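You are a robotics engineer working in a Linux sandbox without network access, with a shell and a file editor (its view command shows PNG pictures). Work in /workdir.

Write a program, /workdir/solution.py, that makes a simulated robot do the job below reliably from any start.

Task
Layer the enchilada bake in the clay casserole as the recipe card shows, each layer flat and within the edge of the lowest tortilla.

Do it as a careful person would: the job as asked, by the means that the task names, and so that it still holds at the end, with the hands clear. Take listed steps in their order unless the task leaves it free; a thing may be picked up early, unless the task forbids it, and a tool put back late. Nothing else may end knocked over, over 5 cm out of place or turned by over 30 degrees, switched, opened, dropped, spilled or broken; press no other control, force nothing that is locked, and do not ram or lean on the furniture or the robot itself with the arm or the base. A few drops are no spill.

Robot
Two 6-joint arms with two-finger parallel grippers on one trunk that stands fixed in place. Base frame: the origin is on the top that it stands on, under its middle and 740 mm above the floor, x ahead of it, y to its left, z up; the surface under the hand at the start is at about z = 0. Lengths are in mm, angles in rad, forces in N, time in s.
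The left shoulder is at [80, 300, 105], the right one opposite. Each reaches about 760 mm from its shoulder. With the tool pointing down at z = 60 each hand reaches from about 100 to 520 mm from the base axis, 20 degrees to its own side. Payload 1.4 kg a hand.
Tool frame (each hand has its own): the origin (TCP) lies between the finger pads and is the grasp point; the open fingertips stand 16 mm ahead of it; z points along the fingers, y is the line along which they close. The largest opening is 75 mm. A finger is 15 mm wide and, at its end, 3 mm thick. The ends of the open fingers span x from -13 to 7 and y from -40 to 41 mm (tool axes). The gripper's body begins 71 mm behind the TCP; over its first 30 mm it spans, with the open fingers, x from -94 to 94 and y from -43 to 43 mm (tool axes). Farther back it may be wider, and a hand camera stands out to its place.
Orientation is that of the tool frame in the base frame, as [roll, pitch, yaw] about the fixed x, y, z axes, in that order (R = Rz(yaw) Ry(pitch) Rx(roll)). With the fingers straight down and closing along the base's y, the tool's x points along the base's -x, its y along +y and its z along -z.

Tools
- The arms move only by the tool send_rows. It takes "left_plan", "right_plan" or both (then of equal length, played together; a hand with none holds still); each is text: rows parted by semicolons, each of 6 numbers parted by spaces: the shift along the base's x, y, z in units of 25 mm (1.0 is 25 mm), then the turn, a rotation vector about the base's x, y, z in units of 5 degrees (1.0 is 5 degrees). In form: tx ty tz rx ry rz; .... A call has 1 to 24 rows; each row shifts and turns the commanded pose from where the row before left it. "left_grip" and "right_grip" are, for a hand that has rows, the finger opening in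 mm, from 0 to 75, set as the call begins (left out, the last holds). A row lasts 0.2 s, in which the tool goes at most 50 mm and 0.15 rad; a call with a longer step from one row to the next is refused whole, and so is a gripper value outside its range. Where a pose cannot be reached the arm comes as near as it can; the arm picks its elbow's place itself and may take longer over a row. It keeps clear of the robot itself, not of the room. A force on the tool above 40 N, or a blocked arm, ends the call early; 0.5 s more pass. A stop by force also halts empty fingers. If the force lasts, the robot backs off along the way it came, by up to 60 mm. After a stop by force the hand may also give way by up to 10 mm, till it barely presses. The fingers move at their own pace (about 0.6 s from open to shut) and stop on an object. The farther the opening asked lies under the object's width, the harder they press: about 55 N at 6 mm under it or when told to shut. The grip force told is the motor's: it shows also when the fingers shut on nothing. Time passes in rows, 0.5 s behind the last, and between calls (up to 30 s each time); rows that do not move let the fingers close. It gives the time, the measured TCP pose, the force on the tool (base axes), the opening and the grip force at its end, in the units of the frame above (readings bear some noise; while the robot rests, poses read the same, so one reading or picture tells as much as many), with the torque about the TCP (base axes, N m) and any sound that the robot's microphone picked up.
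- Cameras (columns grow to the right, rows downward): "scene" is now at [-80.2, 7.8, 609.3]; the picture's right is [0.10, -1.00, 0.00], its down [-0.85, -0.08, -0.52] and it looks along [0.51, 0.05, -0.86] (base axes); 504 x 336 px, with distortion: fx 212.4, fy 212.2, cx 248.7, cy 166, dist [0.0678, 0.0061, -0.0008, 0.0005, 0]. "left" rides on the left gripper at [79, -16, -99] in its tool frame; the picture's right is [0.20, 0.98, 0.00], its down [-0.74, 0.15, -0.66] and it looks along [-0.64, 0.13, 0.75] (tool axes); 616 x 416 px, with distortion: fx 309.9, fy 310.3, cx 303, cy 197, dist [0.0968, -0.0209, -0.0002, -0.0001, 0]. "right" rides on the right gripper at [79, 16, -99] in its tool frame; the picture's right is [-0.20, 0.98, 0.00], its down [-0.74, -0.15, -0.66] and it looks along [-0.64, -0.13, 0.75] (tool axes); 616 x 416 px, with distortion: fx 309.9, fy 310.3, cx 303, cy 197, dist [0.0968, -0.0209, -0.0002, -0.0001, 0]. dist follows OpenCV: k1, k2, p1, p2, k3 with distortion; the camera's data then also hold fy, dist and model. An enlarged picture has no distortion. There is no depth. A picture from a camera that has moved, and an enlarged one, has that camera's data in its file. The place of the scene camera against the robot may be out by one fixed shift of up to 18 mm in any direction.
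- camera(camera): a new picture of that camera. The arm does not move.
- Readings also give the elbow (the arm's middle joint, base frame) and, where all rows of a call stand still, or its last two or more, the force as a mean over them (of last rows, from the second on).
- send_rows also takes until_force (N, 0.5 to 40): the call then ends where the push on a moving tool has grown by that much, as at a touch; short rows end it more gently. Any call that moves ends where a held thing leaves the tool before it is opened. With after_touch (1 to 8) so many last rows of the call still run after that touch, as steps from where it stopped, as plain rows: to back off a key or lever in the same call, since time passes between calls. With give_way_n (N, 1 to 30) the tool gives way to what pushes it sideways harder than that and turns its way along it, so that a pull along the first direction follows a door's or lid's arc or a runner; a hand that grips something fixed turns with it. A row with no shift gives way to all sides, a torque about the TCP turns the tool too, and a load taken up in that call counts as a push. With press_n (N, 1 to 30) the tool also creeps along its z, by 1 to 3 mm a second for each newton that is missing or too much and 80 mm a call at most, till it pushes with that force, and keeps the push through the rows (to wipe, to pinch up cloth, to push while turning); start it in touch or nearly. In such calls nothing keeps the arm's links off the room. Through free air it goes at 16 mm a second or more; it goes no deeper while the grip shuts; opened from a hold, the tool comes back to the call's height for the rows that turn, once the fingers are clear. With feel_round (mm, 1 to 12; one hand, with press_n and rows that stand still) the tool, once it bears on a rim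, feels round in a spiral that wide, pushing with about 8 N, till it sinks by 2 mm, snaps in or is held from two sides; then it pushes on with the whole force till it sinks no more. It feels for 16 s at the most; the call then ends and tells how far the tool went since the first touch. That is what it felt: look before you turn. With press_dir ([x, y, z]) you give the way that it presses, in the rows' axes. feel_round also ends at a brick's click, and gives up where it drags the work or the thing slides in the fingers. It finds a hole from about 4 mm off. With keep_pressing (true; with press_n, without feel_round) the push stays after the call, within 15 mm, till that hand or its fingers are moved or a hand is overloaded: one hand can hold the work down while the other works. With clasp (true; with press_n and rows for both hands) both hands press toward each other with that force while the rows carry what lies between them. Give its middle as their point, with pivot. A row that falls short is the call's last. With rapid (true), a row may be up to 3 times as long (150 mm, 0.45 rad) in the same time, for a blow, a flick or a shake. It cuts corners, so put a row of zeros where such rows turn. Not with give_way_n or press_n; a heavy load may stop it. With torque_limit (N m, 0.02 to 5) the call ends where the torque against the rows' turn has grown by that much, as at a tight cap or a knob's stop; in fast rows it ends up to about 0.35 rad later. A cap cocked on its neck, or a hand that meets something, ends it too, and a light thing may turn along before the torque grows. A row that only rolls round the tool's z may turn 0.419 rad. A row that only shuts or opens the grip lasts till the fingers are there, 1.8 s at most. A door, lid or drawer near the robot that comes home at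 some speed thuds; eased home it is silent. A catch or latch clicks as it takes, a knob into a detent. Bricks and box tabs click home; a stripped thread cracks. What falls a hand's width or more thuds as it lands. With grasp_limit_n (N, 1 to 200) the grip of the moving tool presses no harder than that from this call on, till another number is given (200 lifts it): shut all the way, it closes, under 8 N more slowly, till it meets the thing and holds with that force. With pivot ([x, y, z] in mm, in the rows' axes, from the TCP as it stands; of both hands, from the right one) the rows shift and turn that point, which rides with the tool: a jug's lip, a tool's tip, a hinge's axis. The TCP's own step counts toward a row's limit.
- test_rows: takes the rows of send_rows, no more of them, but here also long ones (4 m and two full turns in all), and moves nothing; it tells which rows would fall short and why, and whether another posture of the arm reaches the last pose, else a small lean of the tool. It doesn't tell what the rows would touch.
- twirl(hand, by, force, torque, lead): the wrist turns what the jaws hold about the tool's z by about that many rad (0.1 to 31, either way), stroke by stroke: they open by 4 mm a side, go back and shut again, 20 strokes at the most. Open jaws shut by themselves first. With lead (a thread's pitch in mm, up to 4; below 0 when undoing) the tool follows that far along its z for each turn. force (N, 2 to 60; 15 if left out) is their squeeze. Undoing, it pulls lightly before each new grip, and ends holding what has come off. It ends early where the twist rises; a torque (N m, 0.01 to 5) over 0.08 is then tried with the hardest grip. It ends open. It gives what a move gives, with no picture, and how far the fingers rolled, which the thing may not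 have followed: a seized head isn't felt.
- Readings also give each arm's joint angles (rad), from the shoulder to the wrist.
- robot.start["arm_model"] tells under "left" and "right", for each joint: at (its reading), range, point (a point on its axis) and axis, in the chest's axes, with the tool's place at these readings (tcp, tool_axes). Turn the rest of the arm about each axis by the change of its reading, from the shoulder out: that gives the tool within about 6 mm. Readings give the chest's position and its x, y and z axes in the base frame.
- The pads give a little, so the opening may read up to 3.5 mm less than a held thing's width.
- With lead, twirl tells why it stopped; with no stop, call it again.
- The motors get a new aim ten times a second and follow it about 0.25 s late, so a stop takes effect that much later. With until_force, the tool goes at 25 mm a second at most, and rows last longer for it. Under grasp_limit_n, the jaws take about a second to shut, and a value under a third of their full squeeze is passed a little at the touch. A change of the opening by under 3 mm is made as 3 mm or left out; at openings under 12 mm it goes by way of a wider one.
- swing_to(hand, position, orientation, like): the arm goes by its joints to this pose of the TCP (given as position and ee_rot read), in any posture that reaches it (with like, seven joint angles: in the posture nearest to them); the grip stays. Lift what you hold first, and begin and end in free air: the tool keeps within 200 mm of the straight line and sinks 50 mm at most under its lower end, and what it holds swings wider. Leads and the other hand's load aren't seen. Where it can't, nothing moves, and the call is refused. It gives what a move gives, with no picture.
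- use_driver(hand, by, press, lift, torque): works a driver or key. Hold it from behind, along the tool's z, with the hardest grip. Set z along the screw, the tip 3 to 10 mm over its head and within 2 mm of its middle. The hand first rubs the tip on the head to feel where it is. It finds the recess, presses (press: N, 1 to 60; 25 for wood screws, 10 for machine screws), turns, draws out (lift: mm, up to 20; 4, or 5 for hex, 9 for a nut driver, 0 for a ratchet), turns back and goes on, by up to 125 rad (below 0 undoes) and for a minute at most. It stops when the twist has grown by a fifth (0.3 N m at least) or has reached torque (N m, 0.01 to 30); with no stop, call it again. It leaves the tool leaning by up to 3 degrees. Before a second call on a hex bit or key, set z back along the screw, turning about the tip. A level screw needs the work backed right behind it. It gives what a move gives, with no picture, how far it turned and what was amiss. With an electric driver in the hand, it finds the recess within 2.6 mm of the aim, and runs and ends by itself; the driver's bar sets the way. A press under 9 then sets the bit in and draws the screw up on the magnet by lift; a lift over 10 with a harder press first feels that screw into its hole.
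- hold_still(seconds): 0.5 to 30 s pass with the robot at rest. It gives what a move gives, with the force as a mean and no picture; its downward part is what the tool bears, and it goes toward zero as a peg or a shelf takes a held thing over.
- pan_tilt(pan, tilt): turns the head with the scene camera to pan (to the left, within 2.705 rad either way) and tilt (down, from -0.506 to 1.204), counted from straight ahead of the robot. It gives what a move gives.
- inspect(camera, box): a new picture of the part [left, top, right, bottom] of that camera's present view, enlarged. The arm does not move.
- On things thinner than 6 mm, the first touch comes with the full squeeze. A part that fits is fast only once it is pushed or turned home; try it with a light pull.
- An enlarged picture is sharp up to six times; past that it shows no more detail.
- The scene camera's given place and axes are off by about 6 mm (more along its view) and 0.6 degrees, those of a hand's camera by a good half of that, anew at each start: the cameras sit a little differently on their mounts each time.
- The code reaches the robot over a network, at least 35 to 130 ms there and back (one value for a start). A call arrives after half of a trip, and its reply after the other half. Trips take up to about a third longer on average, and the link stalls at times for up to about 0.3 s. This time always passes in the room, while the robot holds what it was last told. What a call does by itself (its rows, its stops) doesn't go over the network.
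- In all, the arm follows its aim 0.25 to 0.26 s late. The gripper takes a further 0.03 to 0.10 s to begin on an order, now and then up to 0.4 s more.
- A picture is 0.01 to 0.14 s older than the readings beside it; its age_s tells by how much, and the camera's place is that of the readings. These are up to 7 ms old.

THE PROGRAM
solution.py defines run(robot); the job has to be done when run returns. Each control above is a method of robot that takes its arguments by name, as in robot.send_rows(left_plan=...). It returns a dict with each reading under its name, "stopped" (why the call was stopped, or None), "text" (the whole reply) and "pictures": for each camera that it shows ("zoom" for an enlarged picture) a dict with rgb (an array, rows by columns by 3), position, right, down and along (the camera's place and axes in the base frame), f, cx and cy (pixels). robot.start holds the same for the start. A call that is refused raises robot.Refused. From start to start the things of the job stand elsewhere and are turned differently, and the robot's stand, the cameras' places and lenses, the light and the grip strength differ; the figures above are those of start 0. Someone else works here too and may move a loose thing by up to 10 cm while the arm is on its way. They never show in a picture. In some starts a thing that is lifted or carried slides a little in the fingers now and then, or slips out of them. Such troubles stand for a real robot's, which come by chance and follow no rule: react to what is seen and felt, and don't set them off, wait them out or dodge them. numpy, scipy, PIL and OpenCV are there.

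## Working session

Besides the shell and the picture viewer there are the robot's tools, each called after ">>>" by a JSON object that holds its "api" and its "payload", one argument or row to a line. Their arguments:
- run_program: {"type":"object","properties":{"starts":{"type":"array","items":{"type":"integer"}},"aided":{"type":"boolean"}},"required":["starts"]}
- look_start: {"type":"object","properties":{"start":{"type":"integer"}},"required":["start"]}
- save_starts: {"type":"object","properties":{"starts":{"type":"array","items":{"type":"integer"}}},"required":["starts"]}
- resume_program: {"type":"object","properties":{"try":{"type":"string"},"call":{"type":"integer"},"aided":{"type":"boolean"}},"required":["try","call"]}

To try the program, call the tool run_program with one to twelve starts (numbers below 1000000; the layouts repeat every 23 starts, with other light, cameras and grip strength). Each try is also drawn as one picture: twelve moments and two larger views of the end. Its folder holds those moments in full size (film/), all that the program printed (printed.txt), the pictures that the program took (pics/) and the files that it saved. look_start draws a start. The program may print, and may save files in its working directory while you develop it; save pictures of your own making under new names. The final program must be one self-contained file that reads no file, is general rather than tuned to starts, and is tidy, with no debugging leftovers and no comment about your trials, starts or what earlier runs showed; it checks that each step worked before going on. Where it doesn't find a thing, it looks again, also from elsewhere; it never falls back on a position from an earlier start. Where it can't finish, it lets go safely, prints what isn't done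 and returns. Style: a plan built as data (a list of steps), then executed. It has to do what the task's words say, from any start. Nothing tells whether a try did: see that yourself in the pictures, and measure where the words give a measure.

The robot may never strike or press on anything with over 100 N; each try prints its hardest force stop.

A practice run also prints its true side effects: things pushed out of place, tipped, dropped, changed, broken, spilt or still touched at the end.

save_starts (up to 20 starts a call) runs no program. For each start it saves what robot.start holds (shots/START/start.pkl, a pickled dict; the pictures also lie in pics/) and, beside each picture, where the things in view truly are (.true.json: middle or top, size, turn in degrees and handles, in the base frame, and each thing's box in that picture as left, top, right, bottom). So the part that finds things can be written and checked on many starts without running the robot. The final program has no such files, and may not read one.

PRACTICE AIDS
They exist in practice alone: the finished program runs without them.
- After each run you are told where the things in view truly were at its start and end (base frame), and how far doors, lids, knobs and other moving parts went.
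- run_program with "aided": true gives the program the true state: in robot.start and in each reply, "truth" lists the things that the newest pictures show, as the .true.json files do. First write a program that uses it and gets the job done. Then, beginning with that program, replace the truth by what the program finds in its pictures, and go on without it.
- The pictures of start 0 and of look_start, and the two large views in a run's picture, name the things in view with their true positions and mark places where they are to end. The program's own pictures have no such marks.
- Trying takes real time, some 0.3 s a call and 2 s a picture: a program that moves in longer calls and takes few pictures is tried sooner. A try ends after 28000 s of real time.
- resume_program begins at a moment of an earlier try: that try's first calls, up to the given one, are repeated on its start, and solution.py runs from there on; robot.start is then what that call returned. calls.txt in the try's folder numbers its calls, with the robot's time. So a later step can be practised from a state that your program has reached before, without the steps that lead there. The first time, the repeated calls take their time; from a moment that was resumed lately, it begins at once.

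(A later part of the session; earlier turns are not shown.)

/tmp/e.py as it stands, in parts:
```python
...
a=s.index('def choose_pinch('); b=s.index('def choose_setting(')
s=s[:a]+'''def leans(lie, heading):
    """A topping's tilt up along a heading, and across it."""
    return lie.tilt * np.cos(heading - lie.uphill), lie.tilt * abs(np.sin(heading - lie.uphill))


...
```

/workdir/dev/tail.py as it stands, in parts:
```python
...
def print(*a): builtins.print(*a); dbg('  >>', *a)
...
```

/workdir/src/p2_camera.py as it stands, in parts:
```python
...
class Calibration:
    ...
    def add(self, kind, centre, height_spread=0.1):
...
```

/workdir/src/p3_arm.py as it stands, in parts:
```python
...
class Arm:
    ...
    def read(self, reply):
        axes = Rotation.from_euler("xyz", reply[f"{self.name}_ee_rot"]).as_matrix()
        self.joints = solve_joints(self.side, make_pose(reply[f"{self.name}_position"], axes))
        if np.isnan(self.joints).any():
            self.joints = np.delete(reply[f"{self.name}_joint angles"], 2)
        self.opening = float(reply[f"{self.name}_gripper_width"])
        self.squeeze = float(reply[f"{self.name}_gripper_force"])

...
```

```bash
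cd /workdir && cat src/p6_skills.py
```

```text
# ------------------------------------------------------------------------------------ handling

FINGER_LEAN = np.radians(19)
SHEET_OPENING, UNDER_SHEET, SLIDE_UNDER, SHEET_FORCE = 35.0, 10.5, 6.0, 200.0
PAD_WIDTH, PINCH_MARGIN, PINCH_FORCE, PINCH_PLAY = 12.0, 9.0, 4.5, 4.5
FINGERS_OVER_FLOOR, ABOVE_TOPPING, ABOVE_STACK = 1.0, 45.0, 55.0
SPOT_RING, SHEET_SPRING = 33.0, 2.0
LET_GO_ABOVE = 13.0  # the sauced sheets squirt away from under the lightest push, so nothing is pressed down


@dataclass
class Hold:
    """How the hand stands to a thing; each field may also be a row of choices.

    offset leads from the thing's middle to the fingertips: along the heading, to its left, and up.
    """
    offset: np.ndarray
    heading: np.ndarray
    pitch: np.ndarray
    roll: np.ndarray
    opening: np.ndarray

    def __getitem__(self, index):
        return Hold(*(part[index] for part in vars(self).values()))

    def turned(self, heading, pitch):
        same = np.ones_like(heading)
        return Hold(np.outer(same, self.offset), heading, pitch, same * self.roll, same * self.opening)

    def pose(self, centre, ahead=0.0, up=0.0, out=0.0):
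        """The tool's pose, shifted ahead and up, and drawn back along the fingers by out."""
        offset = self.offset + vector(ahead - out * np.cos(self.pitch), 0, up + out * np.sin(self.pitch))
        lean = FINGER_LEAN * abs(np.sin(self.roll))
        return shift(centre) @ spin(Z, self.heading) @ tip_pose(offset, 0, self.pitch, self.roll, lean)

    def above(self, centre, height):
        return self.pose(centre, -0.7 * height * np.cos(self.pitch), height)


def finger_ends(poses, opening):
    """Points on the last 30 mm of both fingers."""
    finger = np.r_[FINGER_OUTLINE[1:6], subdivide(FINGER_OUTLINE[1:6], 4), [[-18, 5, 1]]]
    return np.concatenate([carry(poses @ shift(vector(0, sign * opening / 2, 0)), on_finger(finger, sign, 0))
                           for sign in (-1, 1)], -2)


def beside(points, top, radius):
    """How far the points keep from a low round thing, for each row of them."""
    return np.maximum(norm(points[..., :2] - top[:2]) - radius, 3 * (points[..., Z] - top[Z])).min(-1)


def awkward(arm, holds, place):
    """From 0 where the fingers point away from the shoulder to 1 where they point back at it."""
    return np.sin((holds.heading - bearing(place - arm.base)) / 2)**2


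def crowding(clear):
    return 5 * np.exp(-np.maximum(clear, 0) / 9)


def cheapest(holds, cost, usable, what):
    if not usable.any():
        raise NoRoom(f"there is no room to {what}")
    best = np.where(usable, cost, np.inf).argmin()
    return holds[best], cost[best]


def edge_holds(model, sheet):
    """Ways to take a sheet by its edge, with one finger over it and one under it."""
    heading, aside, pitch, roll = grid(np.radians(np.arange(0, 360, 5)), np.arange(-15, 16, 3.0),
                                       np.radians(np.arange(49, 70, 4)), [-np.pi / 2, np.pi / 2])
    spokes = sheet.outline(model.state) - model.centre(sheet)
    radius = np.interp(heading + np.pi - aside / sheet.kind.radius, bearing(spokes), norm(spokes), period=2 * np.pi)
    opening = np.maximum(SHEET_OPENING, (UNDER_SHEET + 4) / np.cos(pitch))
    lower = vector((UNDER_SHEET - 0.5) / np.tan(pitch) - 2 - np.sqrt(radius**2 - aside**2), aside, -UNDER_SHEET)
    return Hold(lower + opening[:, None] / 2 * vector(np.sin(pitch), 0, np.cos(pitch)), heading, pitch, roll, opening)


def room_in_rack(model, sheet, slats, holds):
    """How far the fingers keep from the slats and from the other sheets as they go in and shut."""
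    centre, pitch, (heading, gap) = model.centre(sheet), SLAT_PITCH[sheet.kind], slats
    points = np.concatenate([finger_ends(holds.pose(centre, ahead), opening) for ahead, opening
                             in ((-SLIDE_UNDER, holds.opening), (0, holds.opening), (0, SHEET_THICKNESS))], -2)
    off_gap = abs(((points - centre) @ level(heading + np.pi / 2) - gap + pitch / 2) % pitch - pitch / 2)
    gaps = [np.maximum((pitch - SLAT_WIDTH) / 2 - off_gap, 3 * (points[..., Z] - SLAT_HEIGHT)).min(-1)]
    return np.min(gaps + [beside(points, model.centre(other) + UP, other.kind.radius)
                          for other in model.known(*SHEETS) if other is not sheet], 0)


def choose_edge(arm, room, sheet, slats, stack):
    """The best way to take a sheet off its rack, among those in which it can also be laid on the stack.

    In a steep grip a sheet may turn a little, which matters most for a tortilla that has to match the lowest.
    """
    centre = arm.model.centre(sheet)
    holds = edge_holds(arm.model, sheet)
    holds = holds[joint_room(arm.model.joints(holds.pose(centre))) > 0]
    spare = room_in_rack(arm.model, sheet, slats, holds)
    holds, spare = holds[spare > 1.5], spare[spare > 1.5]
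    way = np.array([holds.pose(centre), holds.pose(centre, -SLIDE_UNDER, 20, 28)])
    clear = room.pose_clearance(arm, way, SHEET_OPENING, low=True).min(0)
    leeway = 2.5 if sheet.kind is TORTILLA and stack[Z] > DISH_FLOOR else 7
    cost = (abs(holds.offset[:, Y]) / 15 + abs(np.degrees(holds.pitch) - 57) / leeway
            + awkward(arm, holds, centre) + crowding(clear) - 0.6 * np.minimum(spare, 6))
    for roll in np.unique(holds.roll):
        typical = Hold(vector(20 - sheet.kind.radius, 0, 9), 0, 0, roll, SHEET_OPENING)
        try:
            cost[holds.roll == roll] += choose_trailing(arm, room, sheet.kind, typical, stack, 10)[1]
        except NoRoom:
            clear[holds.roll == roll] = 0
    return cheapest(holds, cost, clear > 7, f"take the {sheet.kind.name}")[0]


def peeling(arm, room, kind, hold, centre):
    """Poses that lift a sheet off its rack, tipping the hand over no more than the wrist needs."""
    poses = []
    for part in np.linspace(0.1, 1, 8):
        pitches = hold.pitch + np.radians(np.arange(0, 70, 2))
        holds = hold.turned(np.full_like(pitches, hold.heading), pitches)
        options = holds.pose(centre, 40 * part, 2 * kind.radius * part)
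        usable = room.pose_clearance(arm, options, SHEET_THICKNESS, low=True) > 9
        if not usable.any():
            break
        hold = holds[usable.argmax()]
        poses.append(options[usable.argmax()])
    return poses or [hold.pose(centre, up=20)]


def hanging(kind):
    """Points round the room that a thing takes up under the fingertips."""
    if kind in TOPPINGS:
        return ring(-6 * UP, kind.radius + 4, 8)
    return np.r_[ring((20 - kind.radius) * UP, kind.radius, 8), ring((15 - 2 * kind.radius) * UP, 30, 6)]


def trailing(kind, hold, stack):
    """Poses that bring a hanging sheet over the stack, set its far edge down and draw it out flat."""
    free, sunk = kind.radius - hold.offset[..., X], DISH.height - stack[Z]
    over_rim = free + max(sunk + 9, 16)
    if kind is TORTILLA and sunk > 28:  # it would fold under on the casserole's floor, unless drawn in over the rim
        way = [(free + 43, over_rim), (free + 43, over_rim - 28), (free - 4, over_rim - 54), (free - 44, 64), (34, 32)]
    else:
        way = [(free - 7, free - 4), (0.58 * free - 10, 0.62 * free - 9)]
    return np.array([hold.pose(stack, ahead, up) for ahead, up in [(free - 22, over_rim), *way, (8, 11), (0, 0)]])


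def choose_trailing(arm, room, kind, hold, stack, least=2):
    """The best way to lay a sheet on the stack, and its cost."""
    turn, pitch = grid(np.radians(np.arange(-120, 121, 6)), np.radians(np.arange(46, 75, 4)))
    holds = hold.turned(bearing(stack - arm.base) + turn, pitch)
    way = np.r_[trailing(kind, holds, stack), [holds.pose(stack, out=27), holds.pose(stack, up=50, out=34)]]
    clear = room.pose_clearance(arm, way, 12, low=True).min(0)
    cost = abs(turn) / 2 + abs(np.degrees(pitch) - 58) / 7 + crowding(clear)
    return cheapest(holds, cost, clear > least, f"lay the {kind.name}")


def pinches(kind, turns):
    """For each turn of the heading from a topping's own x: the best place for the pads, its width, and how unsure."""
    cells = np.arange(-26, 26.1, 0.5)
    pad, best = int(PAD_WIDTH), []
    for turn in turns:
        points = vector(cells[:, None], cells[None, :], 0) @ spin(Z, turn)[:3, :3].T
        shape = kind.covers(points[..., X], points[..., Y])
        faces, touches, slants = [], [], []
        for sign in (-1, 1):
            profile = sliding_window_view(np.where(shape, sign * cells, -30).max(1), 2 * pad + 1)
            faces.append(profile.max(1))
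            touching = profile > faces[-1][:, None] - 0.8
            touches.append((touching * cells[52 - pad:53 + pad]).sum(1) / touching.sum(1))
            slants.append(abs(np.gradient(gaussian_filter(faces[-1], 2), 0.5)))
        ahead, width = cells[pad:-pad], faces[0] + faces[1]
        off_middle = abs(ahead - cells @ shape.sum(1) / shape.sum())
        unsure = abs(touches[0] - touches[1]) / 8 + off_middle / 12 + np.minimum(slants[0] + slants[1], 3)
        unsure = uniform_filter1d(np.where(width > 12, unsure, 9), 13)
        i = unsure.argmin()
        near = slice(max(i - 8, 0), i + 9)
        left, right = faces[1][near].max(), faces[0][near].max()
        best.append((ahead[i], (left - right) / 2, left + right, unsure[i]))
    return np.transpose(best)


def leans(lie, heading):
    """A topping's tilt up along a heading, and across it."""
    return lie.tilt * np.cos(heading - lie.uphill), lie.tilt * abs(np.sin(heading - lie.uphill))


def choose_pinch(arm, room, topping, laid):
    """The best way to take a topping between the fingertips; laid are the places of those on the stack."""
    model, kind, lie = arm.model, topping.kind, topping.lie
    centre, headings = model.centre(topping), np.radians(np.arange(0, 360, 5))
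    which, pitch, short = grid(range(len(headings)), np.radians(np.r_[42:50:1.5, 52:91:4]), [0, 0.5, 1])
    ahead, aside, width, unsure = pinches(kind, headings - topping.yaw)[:, which]
    rise, sway = leans(lie, headings[which])
    ahead += TOPPING_THICKNESS / 2 * np.sin(rise)
    depth = np.minimum(TOPPING_THICKNESS - ahead * np.tan(rise), centre[Z]) - FINGERS_OVER_FLOOR
    flat = np.interp(np.degrees(pitch + rise), [46, 56, 72, 90], [1, 0.45, 0.1, 0])  # flat fingers must reach well past
    offset = vector(ahead - 1.5 + flat * (15.5 - 10 * short), aside, 5.6 * np.cos(pitch) - depth)
    holds = Hold(offset, headings[which], pitch, 0 * pitch, width + 2 * PINCH_MARGIN)
    points = finger_ends(holds.pose(centre), holds.opening)
    over_step = (points - centre) @ level(lie.uphill) > lie.edge - 3
    shallower = np.maximum(over_step * (lie.step + FINGERS_OVER_FLOOR - points[..., Z]), 0).max(-1)
    holds.offset[:, Z] += shallower
    way = np.array([holds.pose(centre), holds.above(centre, ABOVE_TOPPING)])
    clear = room.pose_clearance(arm, way, 60, low=True).min(0)
    others = [(model.centre(other), other.kind.radius) for other in model.known(*TOPPINGS) if other is not topping]
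    others += room.racks + [(place, kind.radius) for place in laid]
    spare = np.min([beside(points, *other) for other in others], 0)
    cost = (unsure * (1.5 + flat * (1.5 + 3 * short)) + short * flat + abs(np.degrees(pitch + rise) - 72) / 15
            + (np.degrees(sway) / 7)**2 + shallower / 1.5 + awkward(arm, holds, centre) / 2
            + crowding(clear) - np.minimum(spare, 8) / 4)
    return cheapest(holds, cost, clear > 3, f"take the {kind.name}")[0]


def as_if_level(hold, topping, tip_from_middle):
    """How a topping is held, told as if it lay level, and a little lower for what stays unsure of its tilt."""
    rise, sway = leans(topping.lie, hold.heading)
    offset = tip_from_middle @ (spin(Z, hold.heading) @ spin(Y, -rise))[:3, :3]
    offset[Y] = hold.offset[Y]
    offset[Z] += topping.kind.radius * (sway + topping.lie.tilt / 4)
    return replace(hold, offset=offset, pitch=hold.pitch + rise)


def free_spots(heading, laid):
    """Where the next topping may go, from the stack's middle: a triangle's corners, else where most room is left."""
    spots = np.r_[SPOT_RING * level(heading + np.radians([0, 120, 240])), ring(np.zeros(3), SPOT_RING + 9, 18)]
    gaps = norm(spots[:, None] - np.reshape(laid, (-1, 3))).min(1, initial=np.inf)
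    return spots[:3][gaps[:3] > 45] if gaps[:3].max() > 45 else spots[[gaps.argmax()]]


def choose_setting(arm, room, kind, hold, spot):
    """The best way to set a topping down with its face at the spot, tilted as little as can be."""
    heading, tilt = grid(np.radians(np.arange(0, 360, 6)), np.radians(np.arange(-24, 25, 3)))
    holds = hold.turned(heading, hold.pitch + tilt)
    holds.offset[:, Z] += LET_GO_ABOVE + 0.8 * kind.radius * abs(np.sin(tilt))
    way = np.array([holds.pose(spot), holds.above(spot, ABOVE_STACK / 2), holds.above(spot, ABOVE_STACK)])
    clear = room.pose_clearance(arm, way, hold.opening, low=True).min(0)
    cost = abs(np.degrees(tilt)) / 6 + awkward(arm, holds, spot) + crowding(clear)
    return cheapest(holds, cost, clear > 5, f"set the {kind.name} down")
```

```bash
cd /workdir && cat src/p*.py > tmp/one.py && awk 'length>120{print FILENAME": "FNR": "length}' src/p*.py; python3 - <<'E'
import ast,re,collections
s=open('/workdir/tmp/one.py').read()
t=ast.parse(s)
defs=set()
for n in ast.walk(t):
    if isinstance(n,(ast.FunctionDef,ast.ClassDef)): defs.add(n.name)
    if isinstance(n,ast.Name) and isinstance(n.ctx,ast.Store): defs.add(n.id)
    if isinstance(n,ast.Attribute) and isinstance(n.ctx,ast.Store): defs.add(n.attr)
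    if isinstance(n,ast.arg): defs.add(n.arg)
    if isinstance(n,ast.alias): defs.add(n.asname or n.name)
c=collections.Counter(re.findall(r'\w+',s))
print([d for d in defs if c[d]<2])
# unused args / locals
for f in ast.walk(t):
    if isinstance(f,ast.FunctionDef):
        loads={n.id for n in ast.walk(f) if isinstance(n,ast.Name) and isinstance(n.ctx,ast.Load)}
        st={n.id for n in ast.walk(f) if isinstance(n,ast.Name) and isinstance(n.ctx,ast.Store)}|{a.arg for a in f.args.args}
        u=[x for x in st-loads if x not in('_','self')]
        if u: print(f.name,u)
E
python3 -m pyflakes tmp/one.py 2>&1 | head; grep -n "#" tmp/one.py | grep -v "# ----" | cut -c1-200
```

```text
src/p4_vision.py: 58: 124
src/p4_vision.py: 76: 122
src/p4_vision.py: 337: 121
src/p4_vision.py: 372: 125
src/p5_room.py: 57: 122
src/p5_room.py: 141: 123
src/p7_job.py: 222: 121
src/p7_job.py: 377: 121
['__getitem__']
python3.13: No module named pyflakes
1274:LET_GO_ABOVE = 13.0  # the sauced sheets squirt away from under the lightest push, so nothing is pressed down
1406:    if kind is TORTILLA and sunk > 28:  # it would fold under on the casserole's floor, unless drawn in over the rim
1462:    flat = np.interp(np.degrees(pitch + rise), [46, 56, 72, 90], [1, 0.45, 0.1, 0])  # flat fingers must reach well past
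1514:# Stances for looking round, in degrees: the turn toward the other arm, the pitch and the roll.
1537:        self.laid, self.dropped = [], False  # where the top layer's pieces lie, from the stack's middle
1539:        self.tried, self.views = [], []  # both within the present step
1541:    # Getting about
1574:    # Finding things
1689:    # Holding
1713:    # Sheets
1777:    # Toppings
1838:    # Layers
1871:    # Troubles and the end
```

```bash
cd /workdir && cat src/p4_vision.py
```

```text
# -------------------------------------------------------------------------------------- seeing

TABLE = vector(np.arange(60, 760, 20)[:, None], np.arange(-860, 861, 20), TOPPING_THICKNESS)


@dataclass(eq=False)
class Sighting:
    kind: Kind
    centre: np.ndarray
    pixel: np.ndarray
    yaw: float
    score: float
    lie: Lie = None

    def points(self):
        """Points all over the thing's face."""
        x, y = grid(*[np.arange(-26, 26.5)] * 2)
        return carry(shift(self.centre) @ spin(Z, self.yaw), vector(x, y, 0)[self.kind.covers(x, y)])


class TopView:
    """A shot redrawn on a plane: for each cell its place and its colour, and whether it is seen."""

    def __init__(self, model, shot, centre, half, step, flattest=0.35, slope=(0, 0, 0)):
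        self.model, self.shot, self.camera, self.step = model, shot, model.camera(shot.joints), step
        self.eye = place_of(self.camera)
        cells = np.arange(-(half // step), half // step + 1) * step
        x, y = cells[:, None], cells[None, :]
        self.places = centre + vector(x, y, x * slope[X] + y * slope[Y])
        pixels = np.clip(model.project(self.camera, self.places), -9, 9999).astype(np.float32)
        rays = self.eye - self.places
        self.seen = lookup(shot.free, pixels) & (rays[..., Z] > flattest * norm(rays))
        self.rgb = cv2.remap(np.float32(shot.rgb), pixels, None, cv2.INTER_LINEAR)

    def channel(self, tint):
        return tinted(self.rgb, tint)

    def disc(self, radius):
        return cv2.getStructuringElement(cv2.MORPH_ELLIPSE, (2 * int(radius / self.step) + 1,) * 2)

    def shows_well(self, points, margin=22):
        """Which of the points are seen from near and from above, with all that lies round them."""
        rays = self.eye - self.places
        well = np.uint8(self.seen & (norm(rays) < 380) & (rays[..., Z] > 0.6 * norm(rays)))
        well = cv2.erode(well, self.disc(margin), borderType=cv2.BORDER_CONSTANT, borderValue=0)
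        return lookup(well > 0, (points - self.places[0, 0])[..., 1::-1] / self.step)

    def smoothed(self, image, blur):
        seen = np.float32(self.seen)
        total, weight = (cv2.GaussianBlur(part, (0, 0), blur / self.step) for part in (image * seen, seen))
        return total / (weight + 1e-6)

    def slopes(self, tint, blur, faint):
        """The way in which the tint grows at each cell; about 1 long at any edge that is more than faint."""
        image = self.channel(tint)
        slopes = np.array(np.gradient(self.smoothed(image, blur) - self.smoothed(image, 4 * blur))) * 3.5 * blur / self.step
        return np.float32(slopes * self.seen / (maximum_filter(np.hypot(*slopes), 3) + faint))

    def match(self, slopes, covers, size, yaw, fewest):
        """For each cell, how well the edges about it fit the shape; less where under that share of it shows."""
        half = int(size / self.step) + 4
        fine = (np.arange(-3 * half - 1, 3 * half + 2) / 3) * self.step
        x, y = fine[:, None], fine[None, :]
        shape = np.float32(covers(x * np.cos(yaw) + y * np.sin(yaw), y * np.cos(yaw) - x * np.sin(yaw)))
        edges = np.array(np.gradient(cv2.GaussianBlur(shape, (0, 0), 1.8)[1::3, 1::3]))
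        fit, shown = (sum(cv2.filter2D(image, -1, kernel, borderType=cv2.BORDER_CONSTANT) for image, kernel in pairs)
                      for pairs in (zip(slopes, edges), [(np.float32(self.seen), np.hypot(*edges))]))
        return fit / np.maximum(shown, fewest * np.hypot(*edges).sum())

    def greenness(self, kind):
        """For each cell, how much of what lies about it is as green as this kind of thing."""
        green = np.uint8(self.seen & (self.channel(GREEN) > self.shot.plain_green + kind.greener[0]))
        green = cv2.morphologyEx(cv2.medianBlur(green, 3), cv2.MORPH_CLOSE, self.disc(0.7 * kind.radius))
        return cv2.GaussianBlur(np.float32(green), (0, 0), 0.55 * kind.radius / self.step, borderType=cv2.BORDER_CONSTANT)

    def find(self, kind, least, fewest=0.8, yaws=None):
        """The things of this kind that show here, the clearest first."""
        if yaws is None or not kind.face:
            yaws = np.radians(np.arange(0, 360, 12)) if kind.face else [0.0]
        if kind is JALAPENO:
            scores = self.greenness(kind)[None]
        else:
            slopes = self.slopes(kind.tint, 0.9 * self.step, 0.25 if kind in SHEETS else 0.08)
            scores = np.array([self.match(slopes, kind.covers, kind.radius, yaw, fewest) for yaw in yaws])
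        score = scores.max(0)
        peaks = (score > least) & (score == maximum_filter(score, int(kind.radius / self.step) * 2 + 1))
        sightings = []
        for i, j in np.argwhere(peaks[1:-1, 1:-1]) + 1:
            turn = scores[:, i, j].argmax()
            between_cells = vector(summit(*scores[turn, i - 1:i + 2, j]), summit(*scores[turn, i, j - 1:j + 2]), 0)
            centre = self.places[i, j] + self.step * between_cells
            sightings.append(Sighting(kind, centre, self.model.project(self.camera, centre[None])[0],
                                      yaws[turn], score[i, j]))
        return sorted(sightings, key=lambda sighting: -sighting.score)


def summit(before, at, after):
    """Where the parabola through three evenly spaced values peaks, counted from the middle one."""
    return float(np.clip((after - before) / (4 * at - 2 * before - 2 * after + 1e-9), -0.5, 0.5))


def tints_at(model, shot, tint, points):
    """The tint in which a shot shows these points; NaN where it doesn't show them."""
    pixels = model.project(model.camera(shot.joints), points) + 0.5
    index = np.clip(pixels, 0, model.lens.size - 1).astype(int)
    return np.where(lookup(shot.free, pixels), tinted(shot.rgb[index[..., 1], index[..., 0]], tint), np.nan)


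def ring_tint(model, shot, tint, centre, radius, percentile=50):
    values = tints_at(model, shot, tint, ring(centre, radius, 36))
    return np.nanpercentile(values, percentile) if np.isfinite(values).any() else np.nan


def looks_right(model, shot, sighting):
    """Whether a sighting has the hue of its kind; a jalapeno ring is found by its hue in the first place."""
    low, high = sighting.kind.greener
    green = ring_tint(model, shot, GREEN, sighting.centre, 35 if sighting.kind in SHEETS else 7)
    return sighting.kind == JALAPENO or low < green - shot.plain_green < high


def share_shown(model, shot, landmark, flattest=0.4):
    """How much of a landmark's outline the shot should show."""
    camera, outline = model.camera(shot.joints), landmark.outline(model.state)
    rays = place_of(camera) - outline
    return (lookup(shot.free, model.project(camera, outline)) & (rays[:, Z] > flattest * norm(rays))).mean()


def follow_rounds(model, shot):
    """Fits the round things that should be in view; gives those that turn out not to be there."""
    shares = {landmark: share_shown(model, shot, landmark) for landmark in model.known(*ROUNDS)}
    shown = [landmark for landmark in shares if shares[landmark] > 0.2]
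    before = model.state, model.covariance
    model.fit_rounds(shot, shown)
    missed = [landmark for landmark in shown if landmark.support < 0.35]
    if missed:
        model.state, model.covariance = before
        model.fit_rounds(shot, [landmark for landmark in shown if landmark not in missed])
    return [landmark for landmark in missed if shares[landmark] > 0.5]


def sight_rounds(model, shot):
    """The casserole and the sheets that a shot shows, the clearest first."""
    eye = place_of(model.camera(shot.joints))
    high = TopView(model, shot, at_height(eye, DISH.height), 500, 6, 0.4)
    low = TopView(model, shot, at_height(eye, TORTILLA.height), 480, 4, 0.4)
    dishes = [s for s in high.find(DISH, 0.36, 0.6)
              if ring_tint(model, shot, RED, s.centre, DISH.radius - RIM_WIDTH / 2) > 0.44]
    sheets = [s for kind in SHEETS for s in low.find(kind, 0.28, 0.6)
              if ring_tint(model, shot, RED, s.centre, 0.8 * kind.radius) < 0.55 and looks_right(model, shot, s)]
    return dishes[:1] + sorted(sheets, key=lambda s: -s.score)


def spot_rounds(model, shot, rough=False):
    """Brings the round things' landmarks up to date with a shot; rough is for an arm not yet calibrated."""
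    sightings = sight_rounds(model, shot)
    again = {model.nearest(sighting.kind, sighting.centre, 45): sighting.pixel for sighting in sightings[::-1]}
    again.pop(None, None)
    if rough and again:
        model.fit_points(shot, list(again), list(again.values()), 6.0)
    for landmark in follow_rounds(model, shot):
        model.drop(landmark)
    for sighting in sightings:
        kind = sighting.kind
        centre = model.locate(shot, sighting.pixel, kind.height)
        if any(norm(model.centre(other) - centre) < 0.7 * (kind.radius + other.kind.radius)
               for other in model.known(*ROUNDS)):
            continue
        before = model.state, model.covariance
        landmark = model.add(kind, centre)
        model.fit_rounds(shot, [landmark], (16, 8, 4, 3))
        if landmark.support < (0.55 if kind is DISH else 0.7):
            model.drop(landmark)
            model.state, model.covariance = before


def fine_lines(model, shot, centre):
    """How clearly thin dark lines show about a place, such as an onion's rings."""
    lines = cv2.morphologyEx(shot.channel((0.4, 0.4, 0.2)), cv2.MORPH_BLACKHAT, np.ones((5, 5), np.uint8))
    points = np.concatenate([ring(centre, radius, 24) for radius in (2, 4, 6, 8)])
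    return np.percentile(map_coordinates(lines, model.project(model.camera(shot.joints), points).T[::-1], order=0), 90)


def convinces(model, shot, sighting):
    """Whether a sighting is enough to believe in a new topping; most faces are paler than what lies round them."""
    kind, centre = sighting.kind, sighting.centre
    if not kind.face:
        return sighting.score > 0.42
    paler = ring_tint(model, shot, PALE, centre, 7, 60) - ring_tint(model, shot, PALE, centre, kind.radius + 8, 80)
    if kind is ONION and paler > -0.12 and fine_lines(model, shot, centre) > 0.05:
        return True
    return paler > 0.04 and sighting.score > (0.44 if kind is ONION else 0.35)


def find_slate(model, shot, centre, radius):
    """The dark slate about a place, as a corner: for both edges, the heading into it and how far off they run."""
    around = np.concatenate([ring(np.zeros(3), radius + out, 48) for out in (4, 9, 14, 20, 26)])
    slate = np.nan_to_num(np.sign(0.28 - tints_at(model, shot, WARM, centre + around)))
    if (slate > 0).sum() < 8:
        return np.zeros(2), np.full(2, 99.0)
    headings, edges = np.radians(np.arange(0, 360, 3)), np.arange(-56.0, 50)
    beyond = np.float32(1 + np.tanh(((level(headings) @ around.T)[:, None] - edges[:, None]) / 2))
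    score = (beyond * np.float32(slate)) @ np.roll(beyond, -30, 0).transpose(0, 2, 1)
    turn, *offs = np.unravel_index(score.argmax(), score.shape)
    headings = headings[turn] + np.array([0, np.pi / 2])
    to_eye = place_of(model.camera(shot.joints)) - centre
    return headings, edges[offs] + SLATE_HEIGHT * np.maximum(-level(headings) @ to_eye / to_eye[Z], 0)


def find_lie(model, shot, sighting):
    """How a topping lies: on the table, on the slate, or leaning on the slate's edge."""
    kind = sighting.kind
    headings, edges = find_slate(model, shot, at_height(sighting.centre, SLATE_HEIGHT), kind.radius)
    uphill, edge = headings[edges.argmax()], edges.max()
    if edges.min() > 0:
        uphill, edge = bearing(edges @ level(headings)), norm(edges)
    along = (sighting.points() - sighting.centre) @ level(uphill)
    if edge < along.mean() + 1.5:
        return Lie(uphill, edge, 0.0, TOPPING_THICKNESS + SLATE_HEIGHT)
    tilts = np.radians(np.arange(40, 5, -1))
    reaches = SLATE_HEIGHT / np.tan(tilts) + TOPPING_THICKNESS * np.sin(tilts) + along.min() * np.cos(tilts)
    tilt = np.interp(edge, reaches, tilts)
    tilt *= SLATE_HEIGHT / np.sin(tilt) < np.ptp(along) + 1
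    return Lie(uphill, edge, tilt, TOPPING_THICKNESS * np.cos(tilt) - along.min() * np.sin(tilt))


def set_on(model, shot, sighting, lie):
    """The sighting, moved to the middle of the topping's face if it lies like that."""
    depth = 0 if sighting.kind.face else TOPPING_THICKNESS / 2 * lie.normal
    centre = model.locate(shot, sighting.pixel, (lie.height * UP - depth)[Z]) + depth
    return replace(sighting, centre=centre, lie=lie)


def face_pixel(model, shot, sighting):
    return model.project(model.camera(shot.joints), sighting.centre[None])[0]


def sight_toppings(model, shot, room, centre, half):
    """The toppings that a shot shows about a place, each at the height of what it lies on."""
    view = TopView(model, shot, at_height(centre, TOPPING_THICKNESS + SLATE_HEIGHT / 2), half, 1.5, 0.3)
    view.seen &= room.open_table(view.places, view.eye)
    sightings = []
    for sighting in sorted((s for kind in TOPPINGS for s in view.find(kind, 0.29)), key=lambda s: -s.score):
        if (looks_right(model, shot, sighting) and all(norm(s.centre - sighting.centre) > 22 for s in sightings)
                and (sighting.score > 0.33 or convinces(model, shot, sighting))):
            for _ in range(2):
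                sighting = set_on(model, shot, sighting, find_lie(model, shot, sighting))
            sightings.append(sighting)
    return view, sightings


def spot_toppings(model, shot, room, centre, half):
    """Brings the toppings' landmarks about a place up to date with a shot."""
    view, sightings = sight_toppings(model, shot, room, centre, half)
    room.looks += view.shows_well(TABLE)
    seen = {}
    for landmark in model.known(*TOPPINGS):
        place = model.centre(landmark)
        same = next((s for s in sightings if s.kind is landmark.kind and norm((s.centre - place)[:2]) < 22), None)
        if view.shows_well(place) and not (same and abs(same.lie.height - landmark.lie.height) < 2.5):
            model.drop(landmark)
            landmark = same and model.add(same.kind, same.centre, 1.0)
        if same:
            sightings.remove(same)
            seen[landmark] = same
    for sighting in sightings:
        ray = view.eye - sighting.centre
        if ray[Z] > 0.45 * norm(ray) and convinces(model, shot, sighting):
            seen[model.add(sighting.kind, sighting.centre, 1.0)] = sighting
    for landmark, sighting in seen.items():
        if landmark.lie is None or view.shows_well(sighting.centre):
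            landmark.yaw, landmark.lie = sighting.yaw, sighting.lie
    if seen:
        model.fit_points(shot, list(seen), [face_pixel(model, shot, sighting) for sighting in seen.values()], 2.0)


def follow_topping(model, shot, topping):
    """Fits a known topping in a close and slanting shot; False where the shot shows that it has gone."""
    kind, centre, lie = topping.kind, model.centre(topping), topping.lie
    view = TopView(model, shot, centre, 60, 1.5, 0.15, lie.slope * bool(kind.face))
    for sighting in view.find(kind, 0.17 if lie.on_stack else 0.27, yaws=topping.yaw + np.radians([-12, 0, 12])):
        if norm(sighting.centre - centre) < 24 and looks_right(model, shot, sighting):
            pixel = sighting.pixel if kind.face else face_pixel(model, shot, set_on(model, shot, sighting, lie))
            model.fit_points(shot, [topping], [pixel], 3.0)
            return True
    ray = view.eye - centre
    return min(ray @ lie.normal, ray[Z]) < 0.35 * norm(ray)


def sheet_on_top(model, shot, kind, dish, stack):
    """Whether the stack's top has the colour of this kind of sheet, judged against the casserole's rim."""
    rim = ring_tint(model, shot, RED, dish, DISH.radius - RIM_WIDTH / 2)
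    top = np.median([ring_tint(model, shot, RED, stack, radius) for radius in (12, 22, 32, 42)])
    return 0.1 < rim - top < 0.38 if kind is TORTILLA else rim - top > 0.32


def sight_on_cheese(model, shot, kind, stack):
    """The toppings of a kind that lie in the casserole, where they are bluer or darker than the cheese."""
    top = stack + TOPPING_THICKNESS * UP
    kind = replace(kind, tint=(0, -2, 2.5) if kind.face else (-1, 0, 0))
    cheese = min(ring_tint(model, shot, BLUE, top, radius, 25) for radius in (10, 25, 40))
    sightings = []
    for sighting in TopView(model, shot, top, 120, 1.5).find(kind, 0.31 if kind == MUSHROOM else 0.39):
        bluer = ring_tint(model, shot, BLUE, sighting.centre, 7) - cheese
        if (norm(sighting.centre - top) < DISH_FLOOR_RADIUS and looks_right(model, shot, sighting)
                and (bluer > 0.09 or not kind.face) and all(norm(s.centre - sighting.centre) > 22 for s in sightings)):
            sightings.append(replace(sighting, lie=Lie(edge=-np.inf, height=top[Z], step=stack[Z] + 2)))
    return sightings


def find_slats(model, shots, landmark, about=None):
    """The heading of the slats under a sheet, and how far to the left of its middle a gap runs."""
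    centre, pitch = model.centre(landmark), SLAT_PITCH[landmark.kind]
    headings = np.radians(np.arange(-90, 90, 0.5))
    across = level(headings + np.pi / 2)[:, :2].T
    waves = np.array([1, 2, 3]) * 2j * np.pi / pitch
    echoes = aligned = 0
    for shot in shots:
        view = TopView(model, shot, at_height(centre, SLAT_HEIGHT), 122, 1.5, 0.5)
        slopes = np.array(np.gradient(2 * view.smoothed(view.channel(BRIGHT), 1.2)))
        slopes *= view.seen / (maximum_filter(np.hypot(*slopes), 7) + 0.1)
        usable = (np.hypot(*slopes) > 0.2) & (norm(view.places - centre) < 122)
        for sheet in model.known(*SHEETS):
            usable &= norm(view.places - model.centre(sheet)) > sheet.kind.radius + 5
        top, slopes = view.places[usable], slopes[:, usable].T
        foot = top + (top - view.eye) * SLAT_HEIGHT / (view.eye[Z] - SLAT_HEIGHT)
        top, foot = ((points - centre)[:, :2] @ across for points in (top, foot))
        rise = slopes @ across
        slat = np.where(rise > 0, np.minimum(top, foot) - SLAT_WIDTH / 2, np.maximum(top, foot) + SLAT_WIDTH / 2)
        weight = rise**16 / norm(slopes)[:, None]**12
        echoes = echoes + np.array([(weight * np.exp(wave * slat)).sum(0) for wave in waves])
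        aligned = aligned + weight.sum(0)
    gaps = np.arange(-pitch / 2, pitch / 2, 0.25)
    score = (echoes.T @ np.exp(-np.outer(waves, gaps + pitch / 2))).real
    square = (aligned[:180] + aligned[180:]).argmax()
    best = max(square, square + 180, key=lambda i: score[i].max() if about is None else abs(np.cos(headings[i] - about)))
    return headings[best], gaps[score[best].argmax()]


def contrast(views, room, tint, inner, *outers):
    """For each row of points, how steadily the tint is higher at the inner ones than at all the outer ones."""
    votes = []
    for model, shot in views:
        values = tints_at(model, shot, tint, np.array([inner, *outers]))
        vote = np.tanh((values[0] - np.maximum(values[1], np.fmax.reduce(values[1:]))) / 0.12)
        eye = place_of(model.camera(shot.joints))
        votes.append(np.where((norm(inner - eye) > 750) | room.hides(inner, eye), np.nan, vote))
    votes = np.concatenate(votes, -1)
    return np.nansum(votes, -1) / (np.isfinite(votes).sum(-1) + inner.shape[-2])


def find_card(views, room):
    """The pose of the middle of the recipe card's lower edge, from its border and its nine round pictures."""
    def border(inset):
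        side, upright = CARD_WIDTH / 2 - inset, np.linspace(12, 200, 8)
        return np.r_[vector(0, side, upright), vector(0, -side, upright), vector(0, np.linspace(-200, 200, 14), inset)]

    def pictures(radius):
        column, row, angle = grid([106, -29, -163], [60, 147, 235], np.radians(np.arange(0, 360, 60)))
        return vector(0, column + radius * np.cos(angle), row + radius * np.sin(angle))

    best, sweeps = np.array([550.0, 0.0, 0.0]), [(12, (18, 36, 0), 9), (6, (3, 3, 4), 6), (2, (3, 4, 3), 4)]
    if room.card is not None:
        best, sweeps = at_height(place_of(room.card), bearing(room.card[:3, X])), sweeps[1:]
    room = replace(room, card=None)
    for step, counts, margin in sweeps:
        options = best + np.transpose(grid(*(np.arange(-n, n + 1) for n in counts))) * step * np.array([1, 1, 0.004])
        poses = shift(at_height(options, 0)) @ spin(Z, options[:, 2])
        faces = poses @ spin(Y, CARD_LEAN)
        score = (contrast(views, room, PALE, carry(faces, border(margin)), carry(faces, border(-margin)))
                 + 2 * contrast(views, room, WARM, carry(faces, pictures(33 - margin)), carry(faces, pictures(33 + margin))))
        best = options[score.argmax()]
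    return poses[score.argmax()], score.max() / 3


def find_wall(views, room, start, end, outward):
    """How far outward from the line between two points the wooden top ends, and how clear that is."""
    distances = np.arange(0, 650, 3.0)
    lines = np.linspace(start, end, 30) + distances[:, None, None] * outward
    score = contrast(views, room, WARM, *(lines + beyond * outward for beyond in (-9, 9, 60, 150, 280)))
    score = np.convolve(score, np.ones(5) / 5, "same")
    return distances[score.argmax()], score.max()
```

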